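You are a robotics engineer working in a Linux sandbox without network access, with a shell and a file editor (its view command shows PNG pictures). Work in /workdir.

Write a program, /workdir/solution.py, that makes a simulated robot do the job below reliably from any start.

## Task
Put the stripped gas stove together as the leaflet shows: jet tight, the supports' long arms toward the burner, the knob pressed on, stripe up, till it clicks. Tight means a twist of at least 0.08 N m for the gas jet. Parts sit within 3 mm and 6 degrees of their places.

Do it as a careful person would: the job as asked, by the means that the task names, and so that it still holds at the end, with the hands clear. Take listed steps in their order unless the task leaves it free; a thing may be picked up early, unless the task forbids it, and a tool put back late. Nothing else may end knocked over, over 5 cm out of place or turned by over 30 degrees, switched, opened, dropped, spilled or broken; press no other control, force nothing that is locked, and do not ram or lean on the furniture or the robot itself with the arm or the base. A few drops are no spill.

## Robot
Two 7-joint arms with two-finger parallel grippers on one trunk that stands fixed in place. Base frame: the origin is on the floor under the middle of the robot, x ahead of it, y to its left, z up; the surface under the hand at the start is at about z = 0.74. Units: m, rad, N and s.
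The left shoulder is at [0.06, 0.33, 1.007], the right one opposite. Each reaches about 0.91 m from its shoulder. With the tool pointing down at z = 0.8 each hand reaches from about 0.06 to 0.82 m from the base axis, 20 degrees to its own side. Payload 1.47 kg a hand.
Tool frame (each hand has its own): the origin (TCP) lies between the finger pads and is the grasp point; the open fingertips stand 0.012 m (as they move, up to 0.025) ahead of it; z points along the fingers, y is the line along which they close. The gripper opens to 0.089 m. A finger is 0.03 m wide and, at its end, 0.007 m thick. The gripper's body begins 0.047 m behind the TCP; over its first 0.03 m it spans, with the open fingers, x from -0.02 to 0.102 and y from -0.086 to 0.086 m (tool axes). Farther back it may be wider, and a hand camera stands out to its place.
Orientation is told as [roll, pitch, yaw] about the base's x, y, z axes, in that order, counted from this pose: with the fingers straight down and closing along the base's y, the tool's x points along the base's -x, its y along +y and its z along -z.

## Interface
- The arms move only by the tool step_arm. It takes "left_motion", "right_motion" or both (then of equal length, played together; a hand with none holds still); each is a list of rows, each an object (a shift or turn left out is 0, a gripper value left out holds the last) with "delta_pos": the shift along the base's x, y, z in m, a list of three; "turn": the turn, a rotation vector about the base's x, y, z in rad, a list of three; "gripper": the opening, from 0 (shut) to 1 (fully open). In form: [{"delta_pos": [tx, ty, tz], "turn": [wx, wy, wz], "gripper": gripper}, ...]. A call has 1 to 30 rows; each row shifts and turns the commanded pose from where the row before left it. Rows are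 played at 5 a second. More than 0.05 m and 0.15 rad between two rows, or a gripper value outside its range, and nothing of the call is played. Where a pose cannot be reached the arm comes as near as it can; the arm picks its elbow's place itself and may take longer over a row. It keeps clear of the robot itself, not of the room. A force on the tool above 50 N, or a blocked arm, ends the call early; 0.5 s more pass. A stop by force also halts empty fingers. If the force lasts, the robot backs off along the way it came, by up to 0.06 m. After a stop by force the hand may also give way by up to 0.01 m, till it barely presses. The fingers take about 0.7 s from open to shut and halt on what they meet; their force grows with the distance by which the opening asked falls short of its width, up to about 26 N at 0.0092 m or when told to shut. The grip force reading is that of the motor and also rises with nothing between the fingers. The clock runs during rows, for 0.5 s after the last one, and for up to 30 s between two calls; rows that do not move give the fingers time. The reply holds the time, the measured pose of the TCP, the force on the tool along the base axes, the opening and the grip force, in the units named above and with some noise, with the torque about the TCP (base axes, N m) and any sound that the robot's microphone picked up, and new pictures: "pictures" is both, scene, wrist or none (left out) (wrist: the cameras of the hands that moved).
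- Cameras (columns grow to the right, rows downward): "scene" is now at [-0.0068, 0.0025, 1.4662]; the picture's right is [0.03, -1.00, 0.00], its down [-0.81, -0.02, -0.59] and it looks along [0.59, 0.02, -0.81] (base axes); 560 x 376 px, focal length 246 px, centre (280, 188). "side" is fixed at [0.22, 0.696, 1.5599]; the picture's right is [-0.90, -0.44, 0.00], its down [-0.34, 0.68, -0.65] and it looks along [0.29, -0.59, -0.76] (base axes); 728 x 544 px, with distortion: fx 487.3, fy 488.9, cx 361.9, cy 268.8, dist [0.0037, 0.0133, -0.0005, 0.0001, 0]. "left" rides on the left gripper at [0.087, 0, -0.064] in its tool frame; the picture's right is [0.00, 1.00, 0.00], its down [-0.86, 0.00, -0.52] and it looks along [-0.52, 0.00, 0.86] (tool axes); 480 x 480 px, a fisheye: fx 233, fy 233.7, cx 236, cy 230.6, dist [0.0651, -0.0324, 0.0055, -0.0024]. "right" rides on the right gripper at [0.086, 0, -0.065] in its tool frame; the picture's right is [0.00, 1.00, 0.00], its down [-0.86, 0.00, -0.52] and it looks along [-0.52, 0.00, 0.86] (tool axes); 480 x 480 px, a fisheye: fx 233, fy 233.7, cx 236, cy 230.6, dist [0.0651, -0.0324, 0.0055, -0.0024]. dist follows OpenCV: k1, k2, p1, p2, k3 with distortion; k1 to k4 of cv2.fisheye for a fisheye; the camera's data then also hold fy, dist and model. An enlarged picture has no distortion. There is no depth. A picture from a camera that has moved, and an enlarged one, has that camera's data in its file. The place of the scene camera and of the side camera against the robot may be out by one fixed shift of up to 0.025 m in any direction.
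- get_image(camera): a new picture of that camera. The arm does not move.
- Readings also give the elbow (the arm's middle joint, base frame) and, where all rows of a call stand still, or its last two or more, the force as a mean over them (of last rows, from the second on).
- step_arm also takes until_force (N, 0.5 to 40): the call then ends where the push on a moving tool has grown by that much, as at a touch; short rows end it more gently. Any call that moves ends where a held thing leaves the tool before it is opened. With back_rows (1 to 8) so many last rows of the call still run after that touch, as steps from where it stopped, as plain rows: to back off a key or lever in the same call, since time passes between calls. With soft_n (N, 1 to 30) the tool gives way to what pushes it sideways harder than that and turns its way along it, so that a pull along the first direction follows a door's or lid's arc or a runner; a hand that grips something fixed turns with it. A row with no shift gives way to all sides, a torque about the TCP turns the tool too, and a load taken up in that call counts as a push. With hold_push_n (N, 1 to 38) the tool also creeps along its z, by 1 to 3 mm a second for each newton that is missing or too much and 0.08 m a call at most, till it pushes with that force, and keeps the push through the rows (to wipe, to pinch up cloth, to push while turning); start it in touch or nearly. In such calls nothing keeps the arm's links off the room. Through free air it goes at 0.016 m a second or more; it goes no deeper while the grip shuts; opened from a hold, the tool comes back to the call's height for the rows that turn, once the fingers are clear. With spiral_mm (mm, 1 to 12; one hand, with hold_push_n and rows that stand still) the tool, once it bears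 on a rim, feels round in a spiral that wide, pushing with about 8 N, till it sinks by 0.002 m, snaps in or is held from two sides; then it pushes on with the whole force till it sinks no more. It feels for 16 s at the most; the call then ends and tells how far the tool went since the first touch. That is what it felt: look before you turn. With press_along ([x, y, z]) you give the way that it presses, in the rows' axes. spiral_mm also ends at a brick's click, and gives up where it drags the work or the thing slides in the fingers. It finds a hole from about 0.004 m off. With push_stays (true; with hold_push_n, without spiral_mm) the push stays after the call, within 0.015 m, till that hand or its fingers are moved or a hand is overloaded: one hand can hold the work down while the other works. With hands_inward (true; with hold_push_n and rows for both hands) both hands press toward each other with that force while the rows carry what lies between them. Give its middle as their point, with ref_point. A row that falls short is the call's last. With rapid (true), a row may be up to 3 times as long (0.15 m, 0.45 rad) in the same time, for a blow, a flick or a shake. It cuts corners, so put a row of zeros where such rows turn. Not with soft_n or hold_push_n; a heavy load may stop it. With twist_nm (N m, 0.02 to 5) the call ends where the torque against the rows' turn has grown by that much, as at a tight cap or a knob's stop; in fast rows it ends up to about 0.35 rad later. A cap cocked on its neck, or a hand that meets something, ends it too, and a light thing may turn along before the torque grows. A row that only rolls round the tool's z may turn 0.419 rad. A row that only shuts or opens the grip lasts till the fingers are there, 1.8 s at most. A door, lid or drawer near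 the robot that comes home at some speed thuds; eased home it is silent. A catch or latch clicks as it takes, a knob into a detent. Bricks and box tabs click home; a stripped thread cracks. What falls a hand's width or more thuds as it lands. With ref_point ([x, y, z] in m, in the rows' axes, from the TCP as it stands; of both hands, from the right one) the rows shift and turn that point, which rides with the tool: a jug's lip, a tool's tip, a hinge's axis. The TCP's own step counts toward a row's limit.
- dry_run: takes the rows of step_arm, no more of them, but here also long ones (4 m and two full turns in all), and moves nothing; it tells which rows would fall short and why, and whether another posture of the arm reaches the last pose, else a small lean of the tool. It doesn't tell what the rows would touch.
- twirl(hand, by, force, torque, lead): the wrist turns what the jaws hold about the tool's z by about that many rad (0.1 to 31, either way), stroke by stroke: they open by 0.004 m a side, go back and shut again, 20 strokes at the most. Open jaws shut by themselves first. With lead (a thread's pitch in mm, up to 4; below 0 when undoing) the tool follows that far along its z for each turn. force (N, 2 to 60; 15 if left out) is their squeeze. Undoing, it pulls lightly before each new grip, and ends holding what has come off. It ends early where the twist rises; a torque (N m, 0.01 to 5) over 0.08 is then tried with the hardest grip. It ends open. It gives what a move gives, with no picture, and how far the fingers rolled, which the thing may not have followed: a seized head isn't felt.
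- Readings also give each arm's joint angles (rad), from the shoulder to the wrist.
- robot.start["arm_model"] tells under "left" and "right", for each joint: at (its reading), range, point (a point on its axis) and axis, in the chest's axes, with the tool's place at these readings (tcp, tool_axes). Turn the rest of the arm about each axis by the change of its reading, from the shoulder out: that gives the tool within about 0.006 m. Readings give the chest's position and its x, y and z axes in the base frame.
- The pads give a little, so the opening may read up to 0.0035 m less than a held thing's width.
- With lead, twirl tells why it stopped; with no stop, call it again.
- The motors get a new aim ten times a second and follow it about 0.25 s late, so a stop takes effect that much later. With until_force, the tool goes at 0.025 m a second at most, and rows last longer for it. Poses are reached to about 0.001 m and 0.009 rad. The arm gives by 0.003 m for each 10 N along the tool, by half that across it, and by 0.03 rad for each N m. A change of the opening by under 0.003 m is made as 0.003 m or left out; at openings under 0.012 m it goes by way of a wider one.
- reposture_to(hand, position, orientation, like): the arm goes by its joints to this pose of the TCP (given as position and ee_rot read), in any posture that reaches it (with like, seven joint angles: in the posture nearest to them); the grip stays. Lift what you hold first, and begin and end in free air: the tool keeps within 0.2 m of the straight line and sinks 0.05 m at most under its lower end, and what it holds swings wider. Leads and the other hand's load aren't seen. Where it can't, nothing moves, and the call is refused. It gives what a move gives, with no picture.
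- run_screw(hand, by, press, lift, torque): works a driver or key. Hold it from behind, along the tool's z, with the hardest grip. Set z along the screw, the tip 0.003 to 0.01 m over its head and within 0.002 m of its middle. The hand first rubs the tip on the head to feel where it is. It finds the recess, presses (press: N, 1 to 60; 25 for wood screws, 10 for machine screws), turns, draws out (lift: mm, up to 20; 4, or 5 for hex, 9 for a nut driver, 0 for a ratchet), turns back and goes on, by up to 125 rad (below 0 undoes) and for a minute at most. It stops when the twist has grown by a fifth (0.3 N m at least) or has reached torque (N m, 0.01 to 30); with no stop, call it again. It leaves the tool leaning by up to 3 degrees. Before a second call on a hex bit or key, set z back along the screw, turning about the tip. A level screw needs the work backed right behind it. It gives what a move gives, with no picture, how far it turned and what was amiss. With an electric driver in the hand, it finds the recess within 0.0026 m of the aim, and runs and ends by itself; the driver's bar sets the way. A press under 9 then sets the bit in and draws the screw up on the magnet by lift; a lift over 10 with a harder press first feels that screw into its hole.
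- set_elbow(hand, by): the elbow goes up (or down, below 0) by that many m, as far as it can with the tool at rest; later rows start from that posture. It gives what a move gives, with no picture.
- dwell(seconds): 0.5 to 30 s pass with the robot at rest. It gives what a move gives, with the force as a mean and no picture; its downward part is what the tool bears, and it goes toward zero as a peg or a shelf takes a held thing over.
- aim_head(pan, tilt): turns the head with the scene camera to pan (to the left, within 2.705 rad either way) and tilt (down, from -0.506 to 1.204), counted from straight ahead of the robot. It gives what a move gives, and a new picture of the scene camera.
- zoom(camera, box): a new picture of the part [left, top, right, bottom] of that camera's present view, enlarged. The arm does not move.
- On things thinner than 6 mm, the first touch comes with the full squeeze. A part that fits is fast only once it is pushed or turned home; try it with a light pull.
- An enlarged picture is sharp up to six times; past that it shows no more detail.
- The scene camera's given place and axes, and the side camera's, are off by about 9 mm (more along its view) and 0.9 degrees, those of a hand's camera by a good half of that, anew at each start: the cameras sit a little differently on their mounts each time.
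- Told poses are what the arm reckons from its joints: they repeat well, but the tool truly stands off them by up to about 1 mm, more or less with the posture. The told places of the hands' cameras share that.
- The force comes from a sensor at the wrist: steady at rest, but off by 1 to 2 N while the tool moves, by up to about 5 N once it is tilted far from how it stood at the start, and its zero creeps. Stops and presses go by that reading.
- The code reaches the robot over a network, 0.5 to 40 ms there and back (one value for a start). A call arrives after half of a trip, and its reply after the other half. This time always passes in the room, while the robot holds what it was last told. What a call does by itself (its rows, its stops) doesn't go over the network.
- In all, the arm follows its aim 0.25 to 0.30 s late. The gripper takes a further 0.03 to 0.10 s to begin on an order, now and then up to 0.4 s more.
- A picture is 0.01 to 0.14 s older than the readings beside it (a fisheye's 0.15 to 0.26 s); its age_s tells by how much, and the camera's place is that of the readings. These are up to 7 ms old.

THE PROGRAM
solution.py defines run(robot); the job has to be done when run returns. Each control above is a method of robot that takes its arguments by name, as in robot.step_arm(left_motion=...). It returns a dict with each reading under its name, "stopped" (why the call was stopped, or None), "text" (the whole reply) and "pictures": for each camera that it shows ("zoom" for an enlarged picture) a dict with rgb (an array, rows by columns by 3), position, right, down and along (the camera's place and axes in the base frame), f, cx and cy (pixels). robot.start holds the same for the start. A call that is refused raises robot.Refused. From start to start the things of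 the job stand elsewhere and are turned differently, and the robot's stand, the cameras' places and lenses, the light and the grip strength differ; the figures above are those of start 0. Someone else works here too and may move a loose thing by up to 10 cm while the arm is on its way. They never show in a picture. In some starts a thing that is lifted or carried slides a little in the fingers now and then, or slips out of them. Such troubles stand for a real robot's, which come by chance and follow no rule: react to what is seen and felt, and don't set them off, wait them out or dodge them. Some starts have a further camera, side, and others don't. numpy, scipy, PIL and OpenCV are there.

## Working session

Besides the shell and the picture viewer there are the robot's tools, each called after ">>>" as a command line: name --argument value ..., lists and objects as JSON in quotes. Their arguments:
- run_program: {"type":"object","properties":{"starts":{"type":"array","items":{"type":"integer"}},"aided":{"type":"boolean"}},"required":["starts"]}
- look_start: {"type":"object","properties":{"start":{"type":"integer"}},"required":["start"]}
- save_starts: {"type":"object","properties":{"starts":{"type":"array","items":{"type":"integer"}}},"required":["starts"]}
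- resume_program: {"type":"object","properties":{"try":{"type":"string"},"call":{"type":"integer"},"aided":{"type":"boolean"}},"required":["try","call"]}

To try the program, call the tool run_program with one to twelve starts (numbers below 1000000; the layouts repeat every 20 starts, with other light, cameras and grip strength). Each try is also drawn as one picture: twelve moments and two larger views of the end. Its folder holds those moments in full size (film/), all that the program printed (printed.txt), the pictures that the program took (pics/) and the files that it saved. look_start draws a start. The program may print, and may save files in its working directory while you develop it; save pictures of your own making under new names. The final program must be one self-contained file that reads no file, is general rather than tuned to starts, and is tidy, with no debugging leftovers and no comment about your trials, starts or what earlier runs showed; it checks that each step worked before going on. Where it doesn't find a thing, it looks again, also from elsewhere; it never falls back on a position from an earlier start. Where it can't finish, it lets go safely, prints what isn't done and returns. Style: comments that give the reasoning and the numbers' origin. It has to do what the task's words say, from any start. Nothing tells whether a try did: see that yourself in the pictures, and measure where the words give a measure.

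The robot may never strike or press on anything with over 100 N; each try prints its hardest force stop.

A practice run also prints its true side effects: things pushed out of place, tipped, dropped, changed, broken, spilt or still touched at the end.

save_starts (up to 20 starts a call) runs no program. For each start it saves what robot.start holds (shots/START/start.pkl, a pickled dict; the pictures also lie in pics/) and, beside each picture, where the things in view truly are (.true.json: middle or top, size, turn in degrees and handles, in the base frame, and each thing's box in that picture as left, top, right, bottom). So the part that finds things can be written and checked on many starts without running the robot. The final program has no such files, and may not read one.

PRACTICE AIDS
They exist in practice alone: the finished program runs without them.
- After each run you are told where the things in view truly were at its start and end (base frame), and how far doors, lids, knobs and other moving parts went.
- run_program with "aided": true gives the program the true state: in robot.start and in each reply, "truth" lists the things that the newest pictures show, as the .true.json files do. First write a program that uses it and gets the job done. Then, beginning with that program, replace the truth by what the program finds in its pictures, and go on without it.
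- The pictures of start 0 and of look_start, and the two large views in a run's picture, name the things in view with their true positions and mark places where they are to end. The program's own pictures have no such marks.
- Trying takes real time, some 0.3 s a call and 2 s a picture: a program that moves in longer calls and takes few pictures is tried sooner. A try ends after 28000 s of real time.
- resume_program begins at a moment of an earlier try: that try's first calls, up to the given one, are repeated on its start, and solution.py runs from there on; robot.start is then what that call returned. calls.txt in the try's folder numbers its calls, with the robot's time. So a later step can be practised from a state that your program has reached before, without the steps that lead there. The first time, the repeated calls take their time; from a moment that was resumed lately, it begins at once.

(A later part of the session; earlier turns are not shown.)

View /workdir/view/m.png

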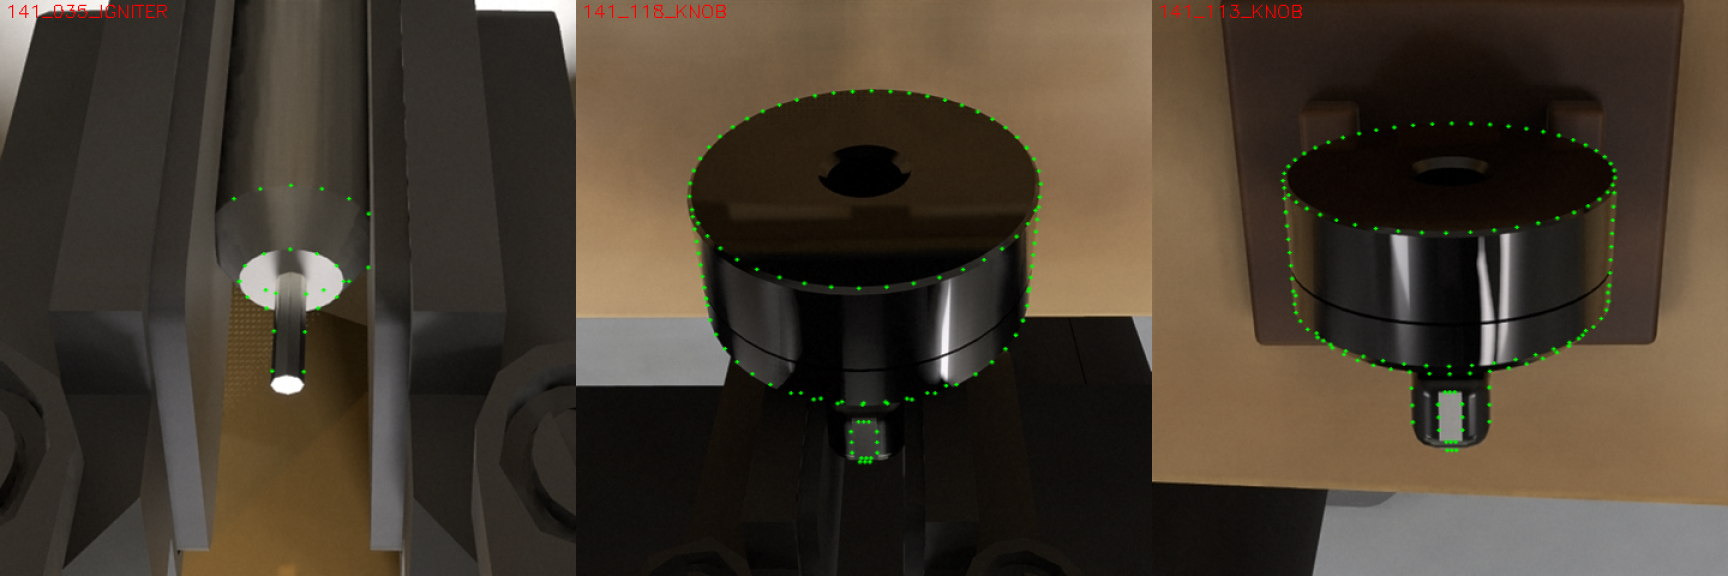

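```bash
cd /workdir; ls; wc -l src/*; cat src/a_geom.py src/b_vision.py
```

```text
dev
pics
runs
shots
solution.py
src
src_v1
start0
truth_all.txt
view
  258 src/a_geom.py
   70 src/b1_colour.py
  141 src/b2_parts.py
  249 src/b_vision.py
  186 src/c_arm.py
  203 src/d_bench.py
  201 src/e_hands.py
  209 src/f_job.py
 1517 total
import collections
import copy
import itertools
import math
from functools import cached_property

import cv2
import numpy as np
from scipy.spatial.transform import Rotation

MM = 0.001
X, Y, Z = np.eye(3)


# ---------------------------------------------------------------------------
# Frames: a pose is a 4 x 4 matrix, in metres.
# ---------------------------------------------------------------------------

def frame(rotation=None, origin=(0, 0, 0)):
    pose = np.eye(4)
    if rotation is not None:
        pose[:3, :3] = rotation
    pose[:3, 3] = origin
    return pose


def shift(x=0.0, y=0.0, z=0.0):
    return frame(origin=(x, y, z))


def turn(vector):
    return frame(Rotation.from_rotvec(vector).as_matrix())


def flat(x, y, z, yaw=0.0):
    """The pose of something that stands upright."""
    return shift(x, y, z) @ turn(Z * yaw)


def inverse(pose):
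    return frame(pose[:3, :3].T, -pose[:3, :3].T @ pose[:3, 3])


def apply(pose, points):
    return np.asarray(points) @ pose[:3, :3].T + pose[:3, 3]


def moved(pose, by):
    """The pose shifted along the base's axes."""
    return frame(origin=by) @ pose


def unit(vectors):
    return vectors / np.maximum(np.linalg.norm(vectors, axis=-1, keepdims=True), 1e-12)


def wrap(angle):
    return (angle + math.pi) % math.tau - math.pi


def yaw_of(pose):
    return math.atan2(pose[1, 0], pose[0, 0])


def turn_between(a, b):
    """The rotation vector, in base axes, that takes pose a to pose b."""
    return Rotation.from_matrix(b[:3, :3] @ a[:3, :3].T).as_rotvec()


def gap(a, b):
    """Distance and angle between two poses."""
    return np.linalg.norm(a[:3, 3] - b[:3, 3]), np.linalg.norm(turn_between(a, b))


def angle_between(a, b):
    return math.acos(np.clip(unit(a) @ unit(b), -1, 1))


def between(a, b, steps):
    """Poses along the straight line from a to b."""
    spin = turn_between(a, b)
    return [frame((turn(spin * s) @ a)[:3, :3], a[:3, 3] * (1 - s) + b[:3, 3] * s) for s in steps]


DOWN = frame(np.diag([-1.0, 1.0, -1.0]))  # the tool at roll = pitch = yaw = 0


# ---------------------------------------------------------------------------
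# Kinematics, from the arm model that the robot gives at the start.
# ---------------------------------------------------------------------------

class Chain:
    def __init__(self, start, side):
        model = start["arm_model"][side]
        chest = frame(np.transpose(start["chest axes"]), start["chest position"])
        self.rest = np.array(model["at"])
        self.low, self.high = np.transpose(model["range"])
        self.axes = unit(np.array(model["axis"]) @ chest[:3, :3].T)
        self.points = apply(chest, model["point"])
        self.tool = chest @ frame(np.transpose(model["tool_axes"]), model["tcp"])
        self.shoulder = self.points[0]

    def forward(self, q):
        """Tool poses, joint axes and joint points for n postures."""
        link = np.tile(np.eye(4), (len(q), 1, 1))
        axes, points = [], []
        for axis, point, angle in zip(self.axes, self.points, (q - self.rest).T):
            axes.append(link[:, :3, :3] @ axis)
            points.append(link[:, :3, :3] @ point + link[:, :3, 3])
            step = np.tile(np.eye(4), (len(q), 1, 1))
            step[:, :3, :3] = Rotation.from_rotvec(angle[:, None] * axis).as_matrix()
            step[:, :3, 3] = point - step[:, :3, :3] @ point
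            link = link @ step
        return link @ self.tool, np.stack(axes, 1), np.stack(points, 1)

    def solve(self, poses):
        """Elbow-up postures for these tool poses, and whether each is in comfortable reach."""
        poses = np.asarray(poses)
        aim = poses[:, :3, 3] - 0.2 * poses[:, :3, 2] - self.shoulder
        q = np.tile([0, 0.3, 0, 1.8, 0, 1.5, 0], (len(poses), 1)).astype(float)
        q[:, 0] = np.arctan2(aim[:, 1], aim[:, 0]) * self.axes[0, 2]
        for step in range(30):
            tool, axes, points = self.forward(q)
            spin = Rotation.from_matrix(poses[:, :3, :3] @ tool[:, :3, :3].transpose(0, 2, 1))
            if step == 0:
                # Start the last joint on the side of its 350 degree range that the pose needs.
                quat = spin.as_quat()
                q[:, 6] = wrap(2 * np.arctan2((quat[:, :3] * axes[:, 6]).sum(1), quat[:, 3]))
                continue
            error = np.hstack([poses[:, :3, 3] - tool[:, :3, 3], 0.3 * spin.as_rotvec()])
            jacobian = np.concatenate([np.cross(axes, tool[:, None, :3, 3] - points), 0.3 * axes], 2)
            # The spare freedom keeps the elbow up (joint 3 at zero), and swings it
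            # aside only where the last joint would come near its stop.
            over = q[:, 6] - np.clip(q[:, 6], -2.68, 2.68)
            weight = np.full(q.shape, 0.02)
            weight[:, 2], weight[:, 6] = 0.05, 0.02 + 1.0 * (over != 0)
            wish = np.zeros_like(q)
            wish[:, 2], wish[:, 6] = -0.03 * q[:, 2], -over
            normal = jacobian @ jacobian.transpose(0, 2, 1) + 0.01 * weight[:, None] * np.eye(7)
            pull = (jacobian @ error[..., None])[..., 0] + 0.01 * wish * (step < 24)
            change = np.linalg.solve(normal, pull[..., None])[..., 0]
            q += change / np.maximum(1, np.abs(change).max(1, keepdims=True) / 0.4)
        margin = [0.25, 0.25, 0.25, 0.08, 0.25, 0.25, 0.25]
        inside = ((q > self.low + margin) & (q < self.high - margin)).all(1)
        return q, inside & (np.linalg.norm(error, axis=1) < MM) & (q[:, 3] > 0.7)


# ---------------------------------------------------------------------------
# Room for the hand: things are blocks, the hand and forearm a cloud of balls.
# ---------------------------------------------------------------------------

class Block:
    """An upright box in a thing's frame, from limits in mm; round makes it a cylinder."""

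    def __init__(self, xs, ys, zs, round=False, pose=None):
        limits = np.array([xs, ys, zs]) * MM
        self.pose = (np.eye(4) if pose is None else pose) @ frame(origin=limits.mean(1))
        self.half = np.abs(limits[:, 1] - limits[:, 0]) / 2
        self.corner = self.half[:2].min() if round else 0.0

    def at(self, pose):
        block = copy.copy(self)
        block.pose = pose @ self.pose
        return block

    def distance(self, points):
        out = np.abs((points - self.pose[:3, 3]) @ self.pose[:3, :3]) - self.half
        x, y = out[..., 0] + self.corner, out[..., 1] + self.corner
        side = np.hypot(np.maximum(x, 0), np.maximum(y, 0)) + np.minimum(np.maximum(x, y), 0) - self.corner
        top = out[..., 2]
        return np.hypot(np.maximum(side, 0), np.maximum(top, 0)) + np.minimum(np.maximum(side, top), 0)

    def balls(self, pitch):
        """Points on its faces, as balls of no radius."""
        ticks = [np.linspace(-1, 1, 1 + math.ceil(2 * h / pitch)) for h in self.half]
        grid = np.stack(np.meshgrid(*ticks), -1).reshape(-1, 3)
        grid = grid[np.abs(grid).max(1) == 1]
        if self.corner:
            grid[:, :2] /= np.maximum(1, np.hypot(grid[:, 0], grid[:, 1]))[:, None]
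        return np.c_[apply(self.pose, grid * self.half), np.zeros(len(grid))]

    def hides(self, eye, points, margin):
        """Whether the lines of sight from the eye to the points pass through it, grown by the margin."""
        start = (eye - self.pose[:3, 3]) @ self.pose[:3, :3]
        way = (points - eye) @ self.pose[:3, :3] + 1e-9
        near, far = (-self.half - margin - start) / way, (self.half + margin - start) / way
        enter, leave = np.minimum(near, far).max(-1), np.maximum(near, far).min(-1)
        if self.corner:
            a, b = (way[..., :2] ** 2).sum(-1), way[..., :2] @ start[:2]
            root = np.sqrt(np.maximum(b * b - a * (start[:2] @ start[:2] - (self.corner + margin) ** 2), 0))
            enter, leave = np.maximum(enter, (-b - root) / a), np.minimum(leave, (-b + root) / a)
        return (enter < leave) & (enter < 1) & (leave > 0)

    def flanks(self, eye):
        """The two straight edges of a cylinder's outline, as seen from the eye."""
        x, y, _ = apply(inverse(self.pose), eye)
        spread = math.acos(min(1, self.corner / math.hypot(x, y)))
        heights = np.linspace(-0.75, 0.75, int(np.clip(self.half[2] / MM, 3, 16))) * self.half[2]
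        points = [(self.corner * math.cos(a), self.corner * math.sin(a), z)
                  for a in math.atan2(y, x) + np.array([-spread, spread]) for z in heights]
        return np.c_[apply(self.pose, points), np.tile(self.pose[:3, 2], (len(points), 1))]


def cylinder(radius, zs, x=0.0, y=0.0):
    return Block((x - radius, x + radius), (y - radius, y + radius), zs, round=True)


OPEN = 88.8 * MM


def tip_lead(opening):
    """How far the fingertips stand ahead of the TCP: they swing on 55 mm links, which
    gives the stated 12 mm when open and 25 mm at the most."""
    return math.sqrt((55 * MM) ** 2 - (opening / 2 - 8.9 * MM) ** 2) - 30 * MM


def finger_blocks(opening):
    """Plates, their ribs and the knuckles, in the tool's frame."""
    h, tip = opening / 2 / MM, tip_lead(opening) / MM
    blocks = []
    for s in (-1, 1):
        blocks += [Block((-15.5, 15.5), (s * h, s * (h + 7.7)), (tip - 44, tip)),
                   Block((-8, 8), (s * h, s * (h + 14)), (tip - 44, tip - 16)),
                   Block((-19, 19), (s * (h + 1), s * (h + 24)), (tip - 62, tip - 42)),
                   Block((-20, 20), (s * (h / 2), s * (h + 42)), (-80, tip - 60))]
    return blocks


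BODY = [Block((-20, 102), (-45, 45), (-77, -47)), Block((-45, 102), (-55, 55), (-125, -70))]
PALM = Block((-40, 32), (-48, 48), (-130, -47))  # the part of the body that the camera sees
HAND_BOX = Block((-60, 105), (-90, 90), (-330, 25))  # all of it, with the wrist


def hand_balls(opening):
    """The gripper with its camera and wrist, in the tool's frame."""
    fingers = [block.balls(5 * MM if i % 4 < 2 else 12 * MM) for i, block in enumerate(finger_blocks(opening))]
    wrist = [(0, 0, z, 0.055) for z in np.arange(-0.13, -0.3, -0.03)]
    return np.vstack(fingers + [block.balls(25 * MM) for block in BODY] + [wrist])


def clearance(balls, blocks):
    """For n clouds of balls (x, y, z, radius), the distance to each block, up to 50 mm."""
    room = np.full((len(balls), len(blocks)), 0.05)
    reach = 0.05 + balls[..., 3:]
    low, high = (balls[..., :3] - reach).min(1), (balls[..., :3] + reach).max(1)
    for k, block in enumerate(blocks):
        span = np.abs(block.pose[:3, :3]) @ block.half
        near = ((block.pose[:3, 3] + span > low) & (block.pose[:3, 3] - span < high)).all(1)
        if near.any():
            room[near, k] = np.minimum(0.05, (block.distance(balls[near, :, :3]) - balls[near, :, 3]).min(1))
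    return room


def carried(poses, balls):
    """The cloud of balls at each of n poses."""
    poses = np.asarray(poses)
    points = balls[:, :3] @ poses[:, :3, :3].transpose(0, 2, 1) + poses[:, None, :3, 3]
    return np.concatenate([points, np.broadcast_to(balls[:, 3:], (*points.shape[:2], 1))], 2)


# ---------------------------------------------------------------------------
# Seeing: a shape is a set of edges, matched to the edges of a picture.
# Edges are rows of (point, tangent); they are written down in mm.
# ---------------------------------------------------------------------------

def ring(radius, z, x=0.0, y=0.0):
    a = np.linspace(0, math.tau, int(np.clip(3 * radius, 12, 48)), endpoint=False)
    points = np.c_[x + radius * np.cos(a), y + radius * np.sin(a), z + 0 * a]
    return np.c_[points * MM, -np.sin(a), np.cos(a), 0 * a]


def line(*corners):
    """Edges from corner to corner, sampled clear of the rounded corners."""
    rows = []
    for a, b in zip(np.array(corners[:-1], float), np.array(corners[1:], float)):
        length = np.linalg.norm(b - a)
        trim = min(0.3, 0.06 + 1.2 / length)
        for s in np.linspace(trim, 1 - trim, int(np.clip(1.4 * math.sqrt(length), 3, 18))):
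            rows.append([*(a + (b - a) * s) * MM, *(b - a) / length])
    return np.array(rows)


def rectangle(xs, ys, z):
    return line(*[(xs[i], ys[j], z) for i, j in ((0, 0), (1, 0), (1, 1), (0, 1), (0, 0))])


def placed(pose, edges):
    return np.c_[apply(pose, edges[:, :3]), edges[:, 3:] @ pose[:3, :3].T]


class Shape:
    """Edges; solids that hide some of them; cylinders whose flanks show; and spots of known colour."""

    def __init__(self, edges, solids=(), flanks=(), spots=None):
        self.edges, self.solids, self.flanks = np.vstack(edges), list(solids), list(flanks)
        self.spots = {colour: np.array(points) * MM for colour, points in (spots or {}).items()}
        self.middle = (self.edges[:, :3].min(0) + self.edges[:, :3].max(0)) / 2
        self.radius = np.linalg.norm(self.edges[:, :3] - self.middle, axis=1).max()

    def outline(self, pose, eye):
        """The edges, in the shape's frame, that it doesn't itself hide from the eye."""
        eye = apply(inverse(pose), eye)
        edges = np.vstack([self.edges] + [block.flanks(eye) for block in self.flanks])
        for block in self.solids + self.flanks:
            edges = edges[~block.hides(eye, edges[:, :3], -0.3 * MM)]
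        return edges


class View:
    """A pinhole picture with its camera's pose; cover lists blocks that stand in its way."""

    def __init__(self, rgb, camera, focal, centre, cover=()):
        self.rgb, self.camera, self.focal, self.cover = rgb, camera, focal, list(cover)
        self.centre = np.array(centre) - 0.5  # given from the picture's corner, not its first pixel
        self.eye = camera[:3, 3]
        self.size = np.array(rgb.shape[1::-1])
        self.valid = np.ones(rgb.shape[:2], bool)

    def unhidden(self, blocks):
        """The pixels that show something, and none of these blocks."""
        pixels = np.stack(np.meshgrid(*[np.arange(2, n, 4.0) for n in self.size]), -1)
        ends, hidden = self.eye + self.rays(pixels), np.zeros(pixels.shape[:2], bool)
        for block in blocks:
            hidden |= block.hides(self.eye, ends, 2 * MM)
        return self.valid & (cv2.resize(hidden.astype(np.uint8), self.valid.shape[::-1], interpolation=cv2.INTER_NEAREST) == 0)

    def project(self, points):
        local = (points - self.eye) @ self.camera[:3, :3]
        return self.centre + self.focal * local[..., :2] / np.maximum(local[..., 2:], MM)

    def rays(self, pixels):
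        local = np.concatenate([(pixels - self.centre) / self.focal, np.ones_like(pixels[..., :1])], -1)
        return local @ self.camera[:3, :3].T

    def shows(self, points):
        pixels = self.project(points)
        seen = ((pixels > 3) & (pixels < self.size - 4)).all(-1)
        columns, rows = (pixels * seen[:, None]).astype(int).T
        seen &= self.valid[rows, columns]
        for block in self.cover:
            seen &= ~block.hides(self.eye, points, 0.6 * MM)
        return seen

    def normals(self, edges):
        """Where the edges lie in the picture, and the directions across them."""
        pixels = self.project(edges[:, :3])
        along = unit(self.project(edges[:, :3] + 0.1 * MM * edges[:, 3:]) - pixels)
        return pixels, np.c_[-along[:, 1], along[:, 0]]

    @cached_property
    def gradient(self):
        smooth = cv2.GaussianBlur(self.rgb.astype(np.float32), (0, 0), 0.9)
        return cv2.Scharr(smooth, -1, 1, 0) / 32, cv2.Scharr(smooth, -1, 0, 1) / 32

    @cached_property
    def faint(self):
        """The weakest slope that counts as an edge: well over this picture's grain."""
        return max(1.0, 2.2 * float(np.median(np.linalg.norm(self.gradient[0][::4, ::4], axis=2))))

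    @cached_property
    def edge_distance(self):
        """For each of 12 directions, every pixel's distance to the nearest edge that faces that way."""
        gx, gy = self.gradient
        strongest = (gx * gx + gy * gy).argmax(2)[..., None]
        gx, gy = (np.take_along_axis(g, strongest, 2)[..., 0] for g in (gx, gy))
        found = cv2.Canny((16 * gx).astype(np.int16), (16 * gy).astype(np.int16),
                          16 * self.faint, 32 * self.faint, L2gradient=True) > 0
        facing = np.arctan2(gy, gx) * 12 / math.pi
        return np.array([cv2.distanceTransform(1 - (found & (np.abs((facing - k + 6) % 12 - 6) < 1.3)).astype(np.uint8),
                                               cv2.DIST_L2, 3) for k in range(12)])

    def nearest_edges(self, edges, reach):
        """Look across each model edge, reach pixels either way, for the picture's edge."""
        pixels, across = self.normals(edges)
        steps = np.arange(-reach - 0.5, reach + 0.6, 0.5)
        at = (pixels[:, None] + across[:, None] * steps[:, None]).astype(np.float32)
        gx, gy = (cv2.remap(g, at[..., 0], at[..., 1], cv2.INTER_LINEAR) for g in self.gradient)
        nx, ny = across[:, 0, None, None], across[:, 1, None, None]
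        slope, aslant = np.linalg.norm(gx * nx + gy * ny, axis=2), np.linalg.norm(gy * nx - gx * ny, axis=2)
        middle = slope[:, 1:-1]
        peak = (middle >= slope[:, :-2]) & (middle > slope[:, 2:]) & (middle > 1.5 * self.faint) & (middle > 2 * aslant[:, 1:-1])
        merit = peak * np.sqrt(middle) * np.exp(-1.5 * (steps[1:-1] / reach) ** 2)
        row, best = np.arange(len(edges)), merit.argmax(1)
        a, b, c = (slope[row, best + k] for k in range(3))
        offset = steps[best + 1] + 0.25 * (a - c) / np.minimum(a - 2 * b + c, -1e-6)
        return pixels + across * offset[:, None], across, merit[row, best] > 0

    def pixel(self, point):
        """The size of a pixel at that point."""
        return max(float((point - self.eye) @ self.camera[:3, 2]), 0.02) / self.focal


def edge_scores(shape, pose, offsets, views, slack):
    """How well the outline, shifted by each offset, lies on edges: 0 to 1."""
    total, count = np.zeros(len(offsets)), np.zeros(len(offsets))
    for view in views:
        edges = placed(pose, shape.outline(pose, view.eye - offsets.mean(0)))
        for block in view.cover:
            edges = edges[~block.hides(view.eye - offsets.mean(0), edges[:, :3], MM)]
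        edges = edges[::1 + len(edges) // 120]
        across = view.normals(edges + np.r_[offsets.mean(0), 0, 0, 0])[1]
        facing = np.rint(np.arctan2(across[:, 1], across[:, 0]) * 12 / math.pi).astype(int) % 12
        pixels = np.rint(view.project(edges[:, :3] + offsets[:, None])).astype(int)
        inside = ((pixels >= 0) & (pixels < view.size)).all(2)
        pixels *= inside[..., None]
        reach = 1.5 + slack / view.pixel(pose[:3, 3] + offsets.mean(0))
        near = np.maximum(0, 1 - (view.edge_distance[facing, pixels[..., 1], pixels[..., 0]] / reach) ** 2)
        total += (near * inside).sum(1)
        count += inside.sum(1)
    return total / np.maximum(count, max(1, 0.8 * count.max()))


def grid(reach, step, axes=(X, Y)):
    ticks = np.arange(-math.ceil(reach / step), math.ceil(reach / step) + 1) * step
    return np.stack(np.meshgrid(*[ticks] * len(axes)), -1).reshape(-1, len(axes)) @ np.array(axes)


def search(shape, poses, views, reach, step, axes=(X, Y)):
    """The best match among these poses, each shifted over a grid; then again on finer grids."""
    while True:
        offsets = grid(reach, step, axes)
        scores = np.array([edge_scores(shape, pose, offsets, views, step) for pose in poses])
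        which, where = np.unravel_index(scores.argmax(), scores.shape)
        best = moved(poses[which], offsets[where])
        if step < 0.7 * MM:
            return best
        poses = [moved(pose, offsets[where]) for pose in poses]
        reach, step = 1.5 * step, step / 2


def refine(shape, pose, views, spread, axes=np.eye(3), reach=1.2 * MM):
    """Fit the pose to the edges near it. spread is how far it may be out in its three
    shifts and three turns about the given axes. Returns the pose and the share of
    the visible outline that was found."""
    centre = apply(pose, shape.middle)
    pivot = frame(axes, centre)

    def posed(change):
        return pivot @ shift(*change[:3]) @ turn(change[3:]) @ inverse(pivot) @ pose

    change, spread, share = np.zeros(6), np.array(spread, float), 0.0
    for scale in (1, 0.7, 0.45, 0.3, 0.2):
        matches, visible = [], 0
        for view in views:
            edges = shape.outline(posed(change), view.eye)
            edges = edges[view.shows(apply(posed(change), edges[:, :3]))]
            if len(edges):
                pixels = max(2.0, scale * reach / view.pixel(centre))
                at, across, found = view.nearest_edges(placed(posed(change), edges), pixels)
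                matches.append((view, edges[found, :3], at[found], across[found]))
                visible += len(edges)
        if sum(len(match[1]) for match in matches) < 12:
            return pose, 0.0

        def misses(change):
            return np.concatenate([((view.project(apply(posed(change), points)) - at) * across).sum(1)
                                   for view, points, at, across in matches])

        for _ in range(3):
            miss = misses(change)
            slopes = np.array([(misses(change + 1e-5 * e) - miss) / 1e-5 for e in np.eye(6)])
            # Robust weights; neighbouring samples err together, so each counts as 1.5 px unsure.
            weights = 1 / (1 + (miss / max(0.7, pixels / 4)) ** 2) / 1.5 ** 2
            change = change - np.linalg.solve(slopes * weights @ slopes.T + np.diag(spread ** -2),
                                              slopes * weights @ miss + change * spread ** -2)
        share = (np.abs(misses(change)) < 1.5).sum() / visible
    return posed(change), share


# The hand camera's drawn place in the tool's frame; it really sits up to 10 mm off.
MOUNT = frame(np.array([Y, unit(np.array([-0.856, 0, -0.517])), unit(np.array([-0.517, 0, 0.856]))]).T,
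              (0.0863, 0, -0.0654))

# The open fingers' outline from that camera: the plate's outer side and end, the pad's
# end and far side, and the rib.
FINGERS = Shape([line(*[(x, side * (44.4 + y), z) for x, y, z in ends]) for side in (-1, 1) for ends in (
    ((15, 7.74, 9.5), (15, 7.74, 2)), ((15, 7.74, 2), (15, 7.74, -5)), ((15, 2, 10.9), (15, 7, 10.9)),
    ((11, 0.3, 11.4), (0, 0.3, 11.4)), ((0, 0.3, 11.4), (-11, 0.3, 11.4)),
    ((-15.2, 0.3, 7), (-15.2, 0.3, -10)), ((-15.2, 0.3, -10), (-15.2, 0.3, -26)),
    ((8, 14, -7), (8, 14, -24)))])
FINGER_BOXES = ([85, 265, 185, 365], [295, 265, 395, 365])


def find_mount(pictures):
    """The camera's true place in the tool's frame, from enlarged pictures of the fingers."""
    views = [View(p["rgb"], MOUNT, p["f"], (p["cx"], p["cy"])) for p in pictures]
    pose = search(FINGERS, [np.eye(4)], views, 14 * MM, 2 * MM, (X, Y, Z))
    pose, share = refine(FINGERS, pose, views, [5 * MM] * 3 + [0.01] * 3)
    return inverse(pose) @ MOUNT, share


def fisheye_pixels(lens, local):
    """Where points, given in the camera's frame, fall in the hand camera's own picture."""
    radius = np.maximum(np.hypot(local[..., 0], local[..., 1]), 1e-9)
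    angle = np.arctan2(radius, local[..., 2])
    bent = angle * np.polyval([*lens["dist"][::-1], 1], angle ** 2) / radius
    return np.stack([lens["cx"] + lens["f"] * local[..., 0] * bent, lens["cy"] + lens["fy"] * local[..., 1] * bent], -1)


def straightened(picture, camera, axes, focal, size, cover):
    """A fisheye picture redrawn as a pinhole camera with other axes would show it."""
    view = View(np.zeros((size, size, 3), np.uint8), frame(axes, camera[:3, 3]), focal, (size / 2, size / 2), cover)
    rays = view.rays(np.stack(np.meshgrid(np.arange(size), np.arange(size)), -1).astype(float))
    at = (fisheye_pixels(picture, rays @ camera[:3, :3]) - 0.5).astype(np.float32)
    view.rgb = cv2.remap(picture["rgb"], at[..., 0], at[..., 1], cv2.INTER_CUBIC)
    view.valid = (np.linalg.norm(at - 240, axis=2) < 262) & (np.abs(at - 240).max(2) < 238)
    return view
```

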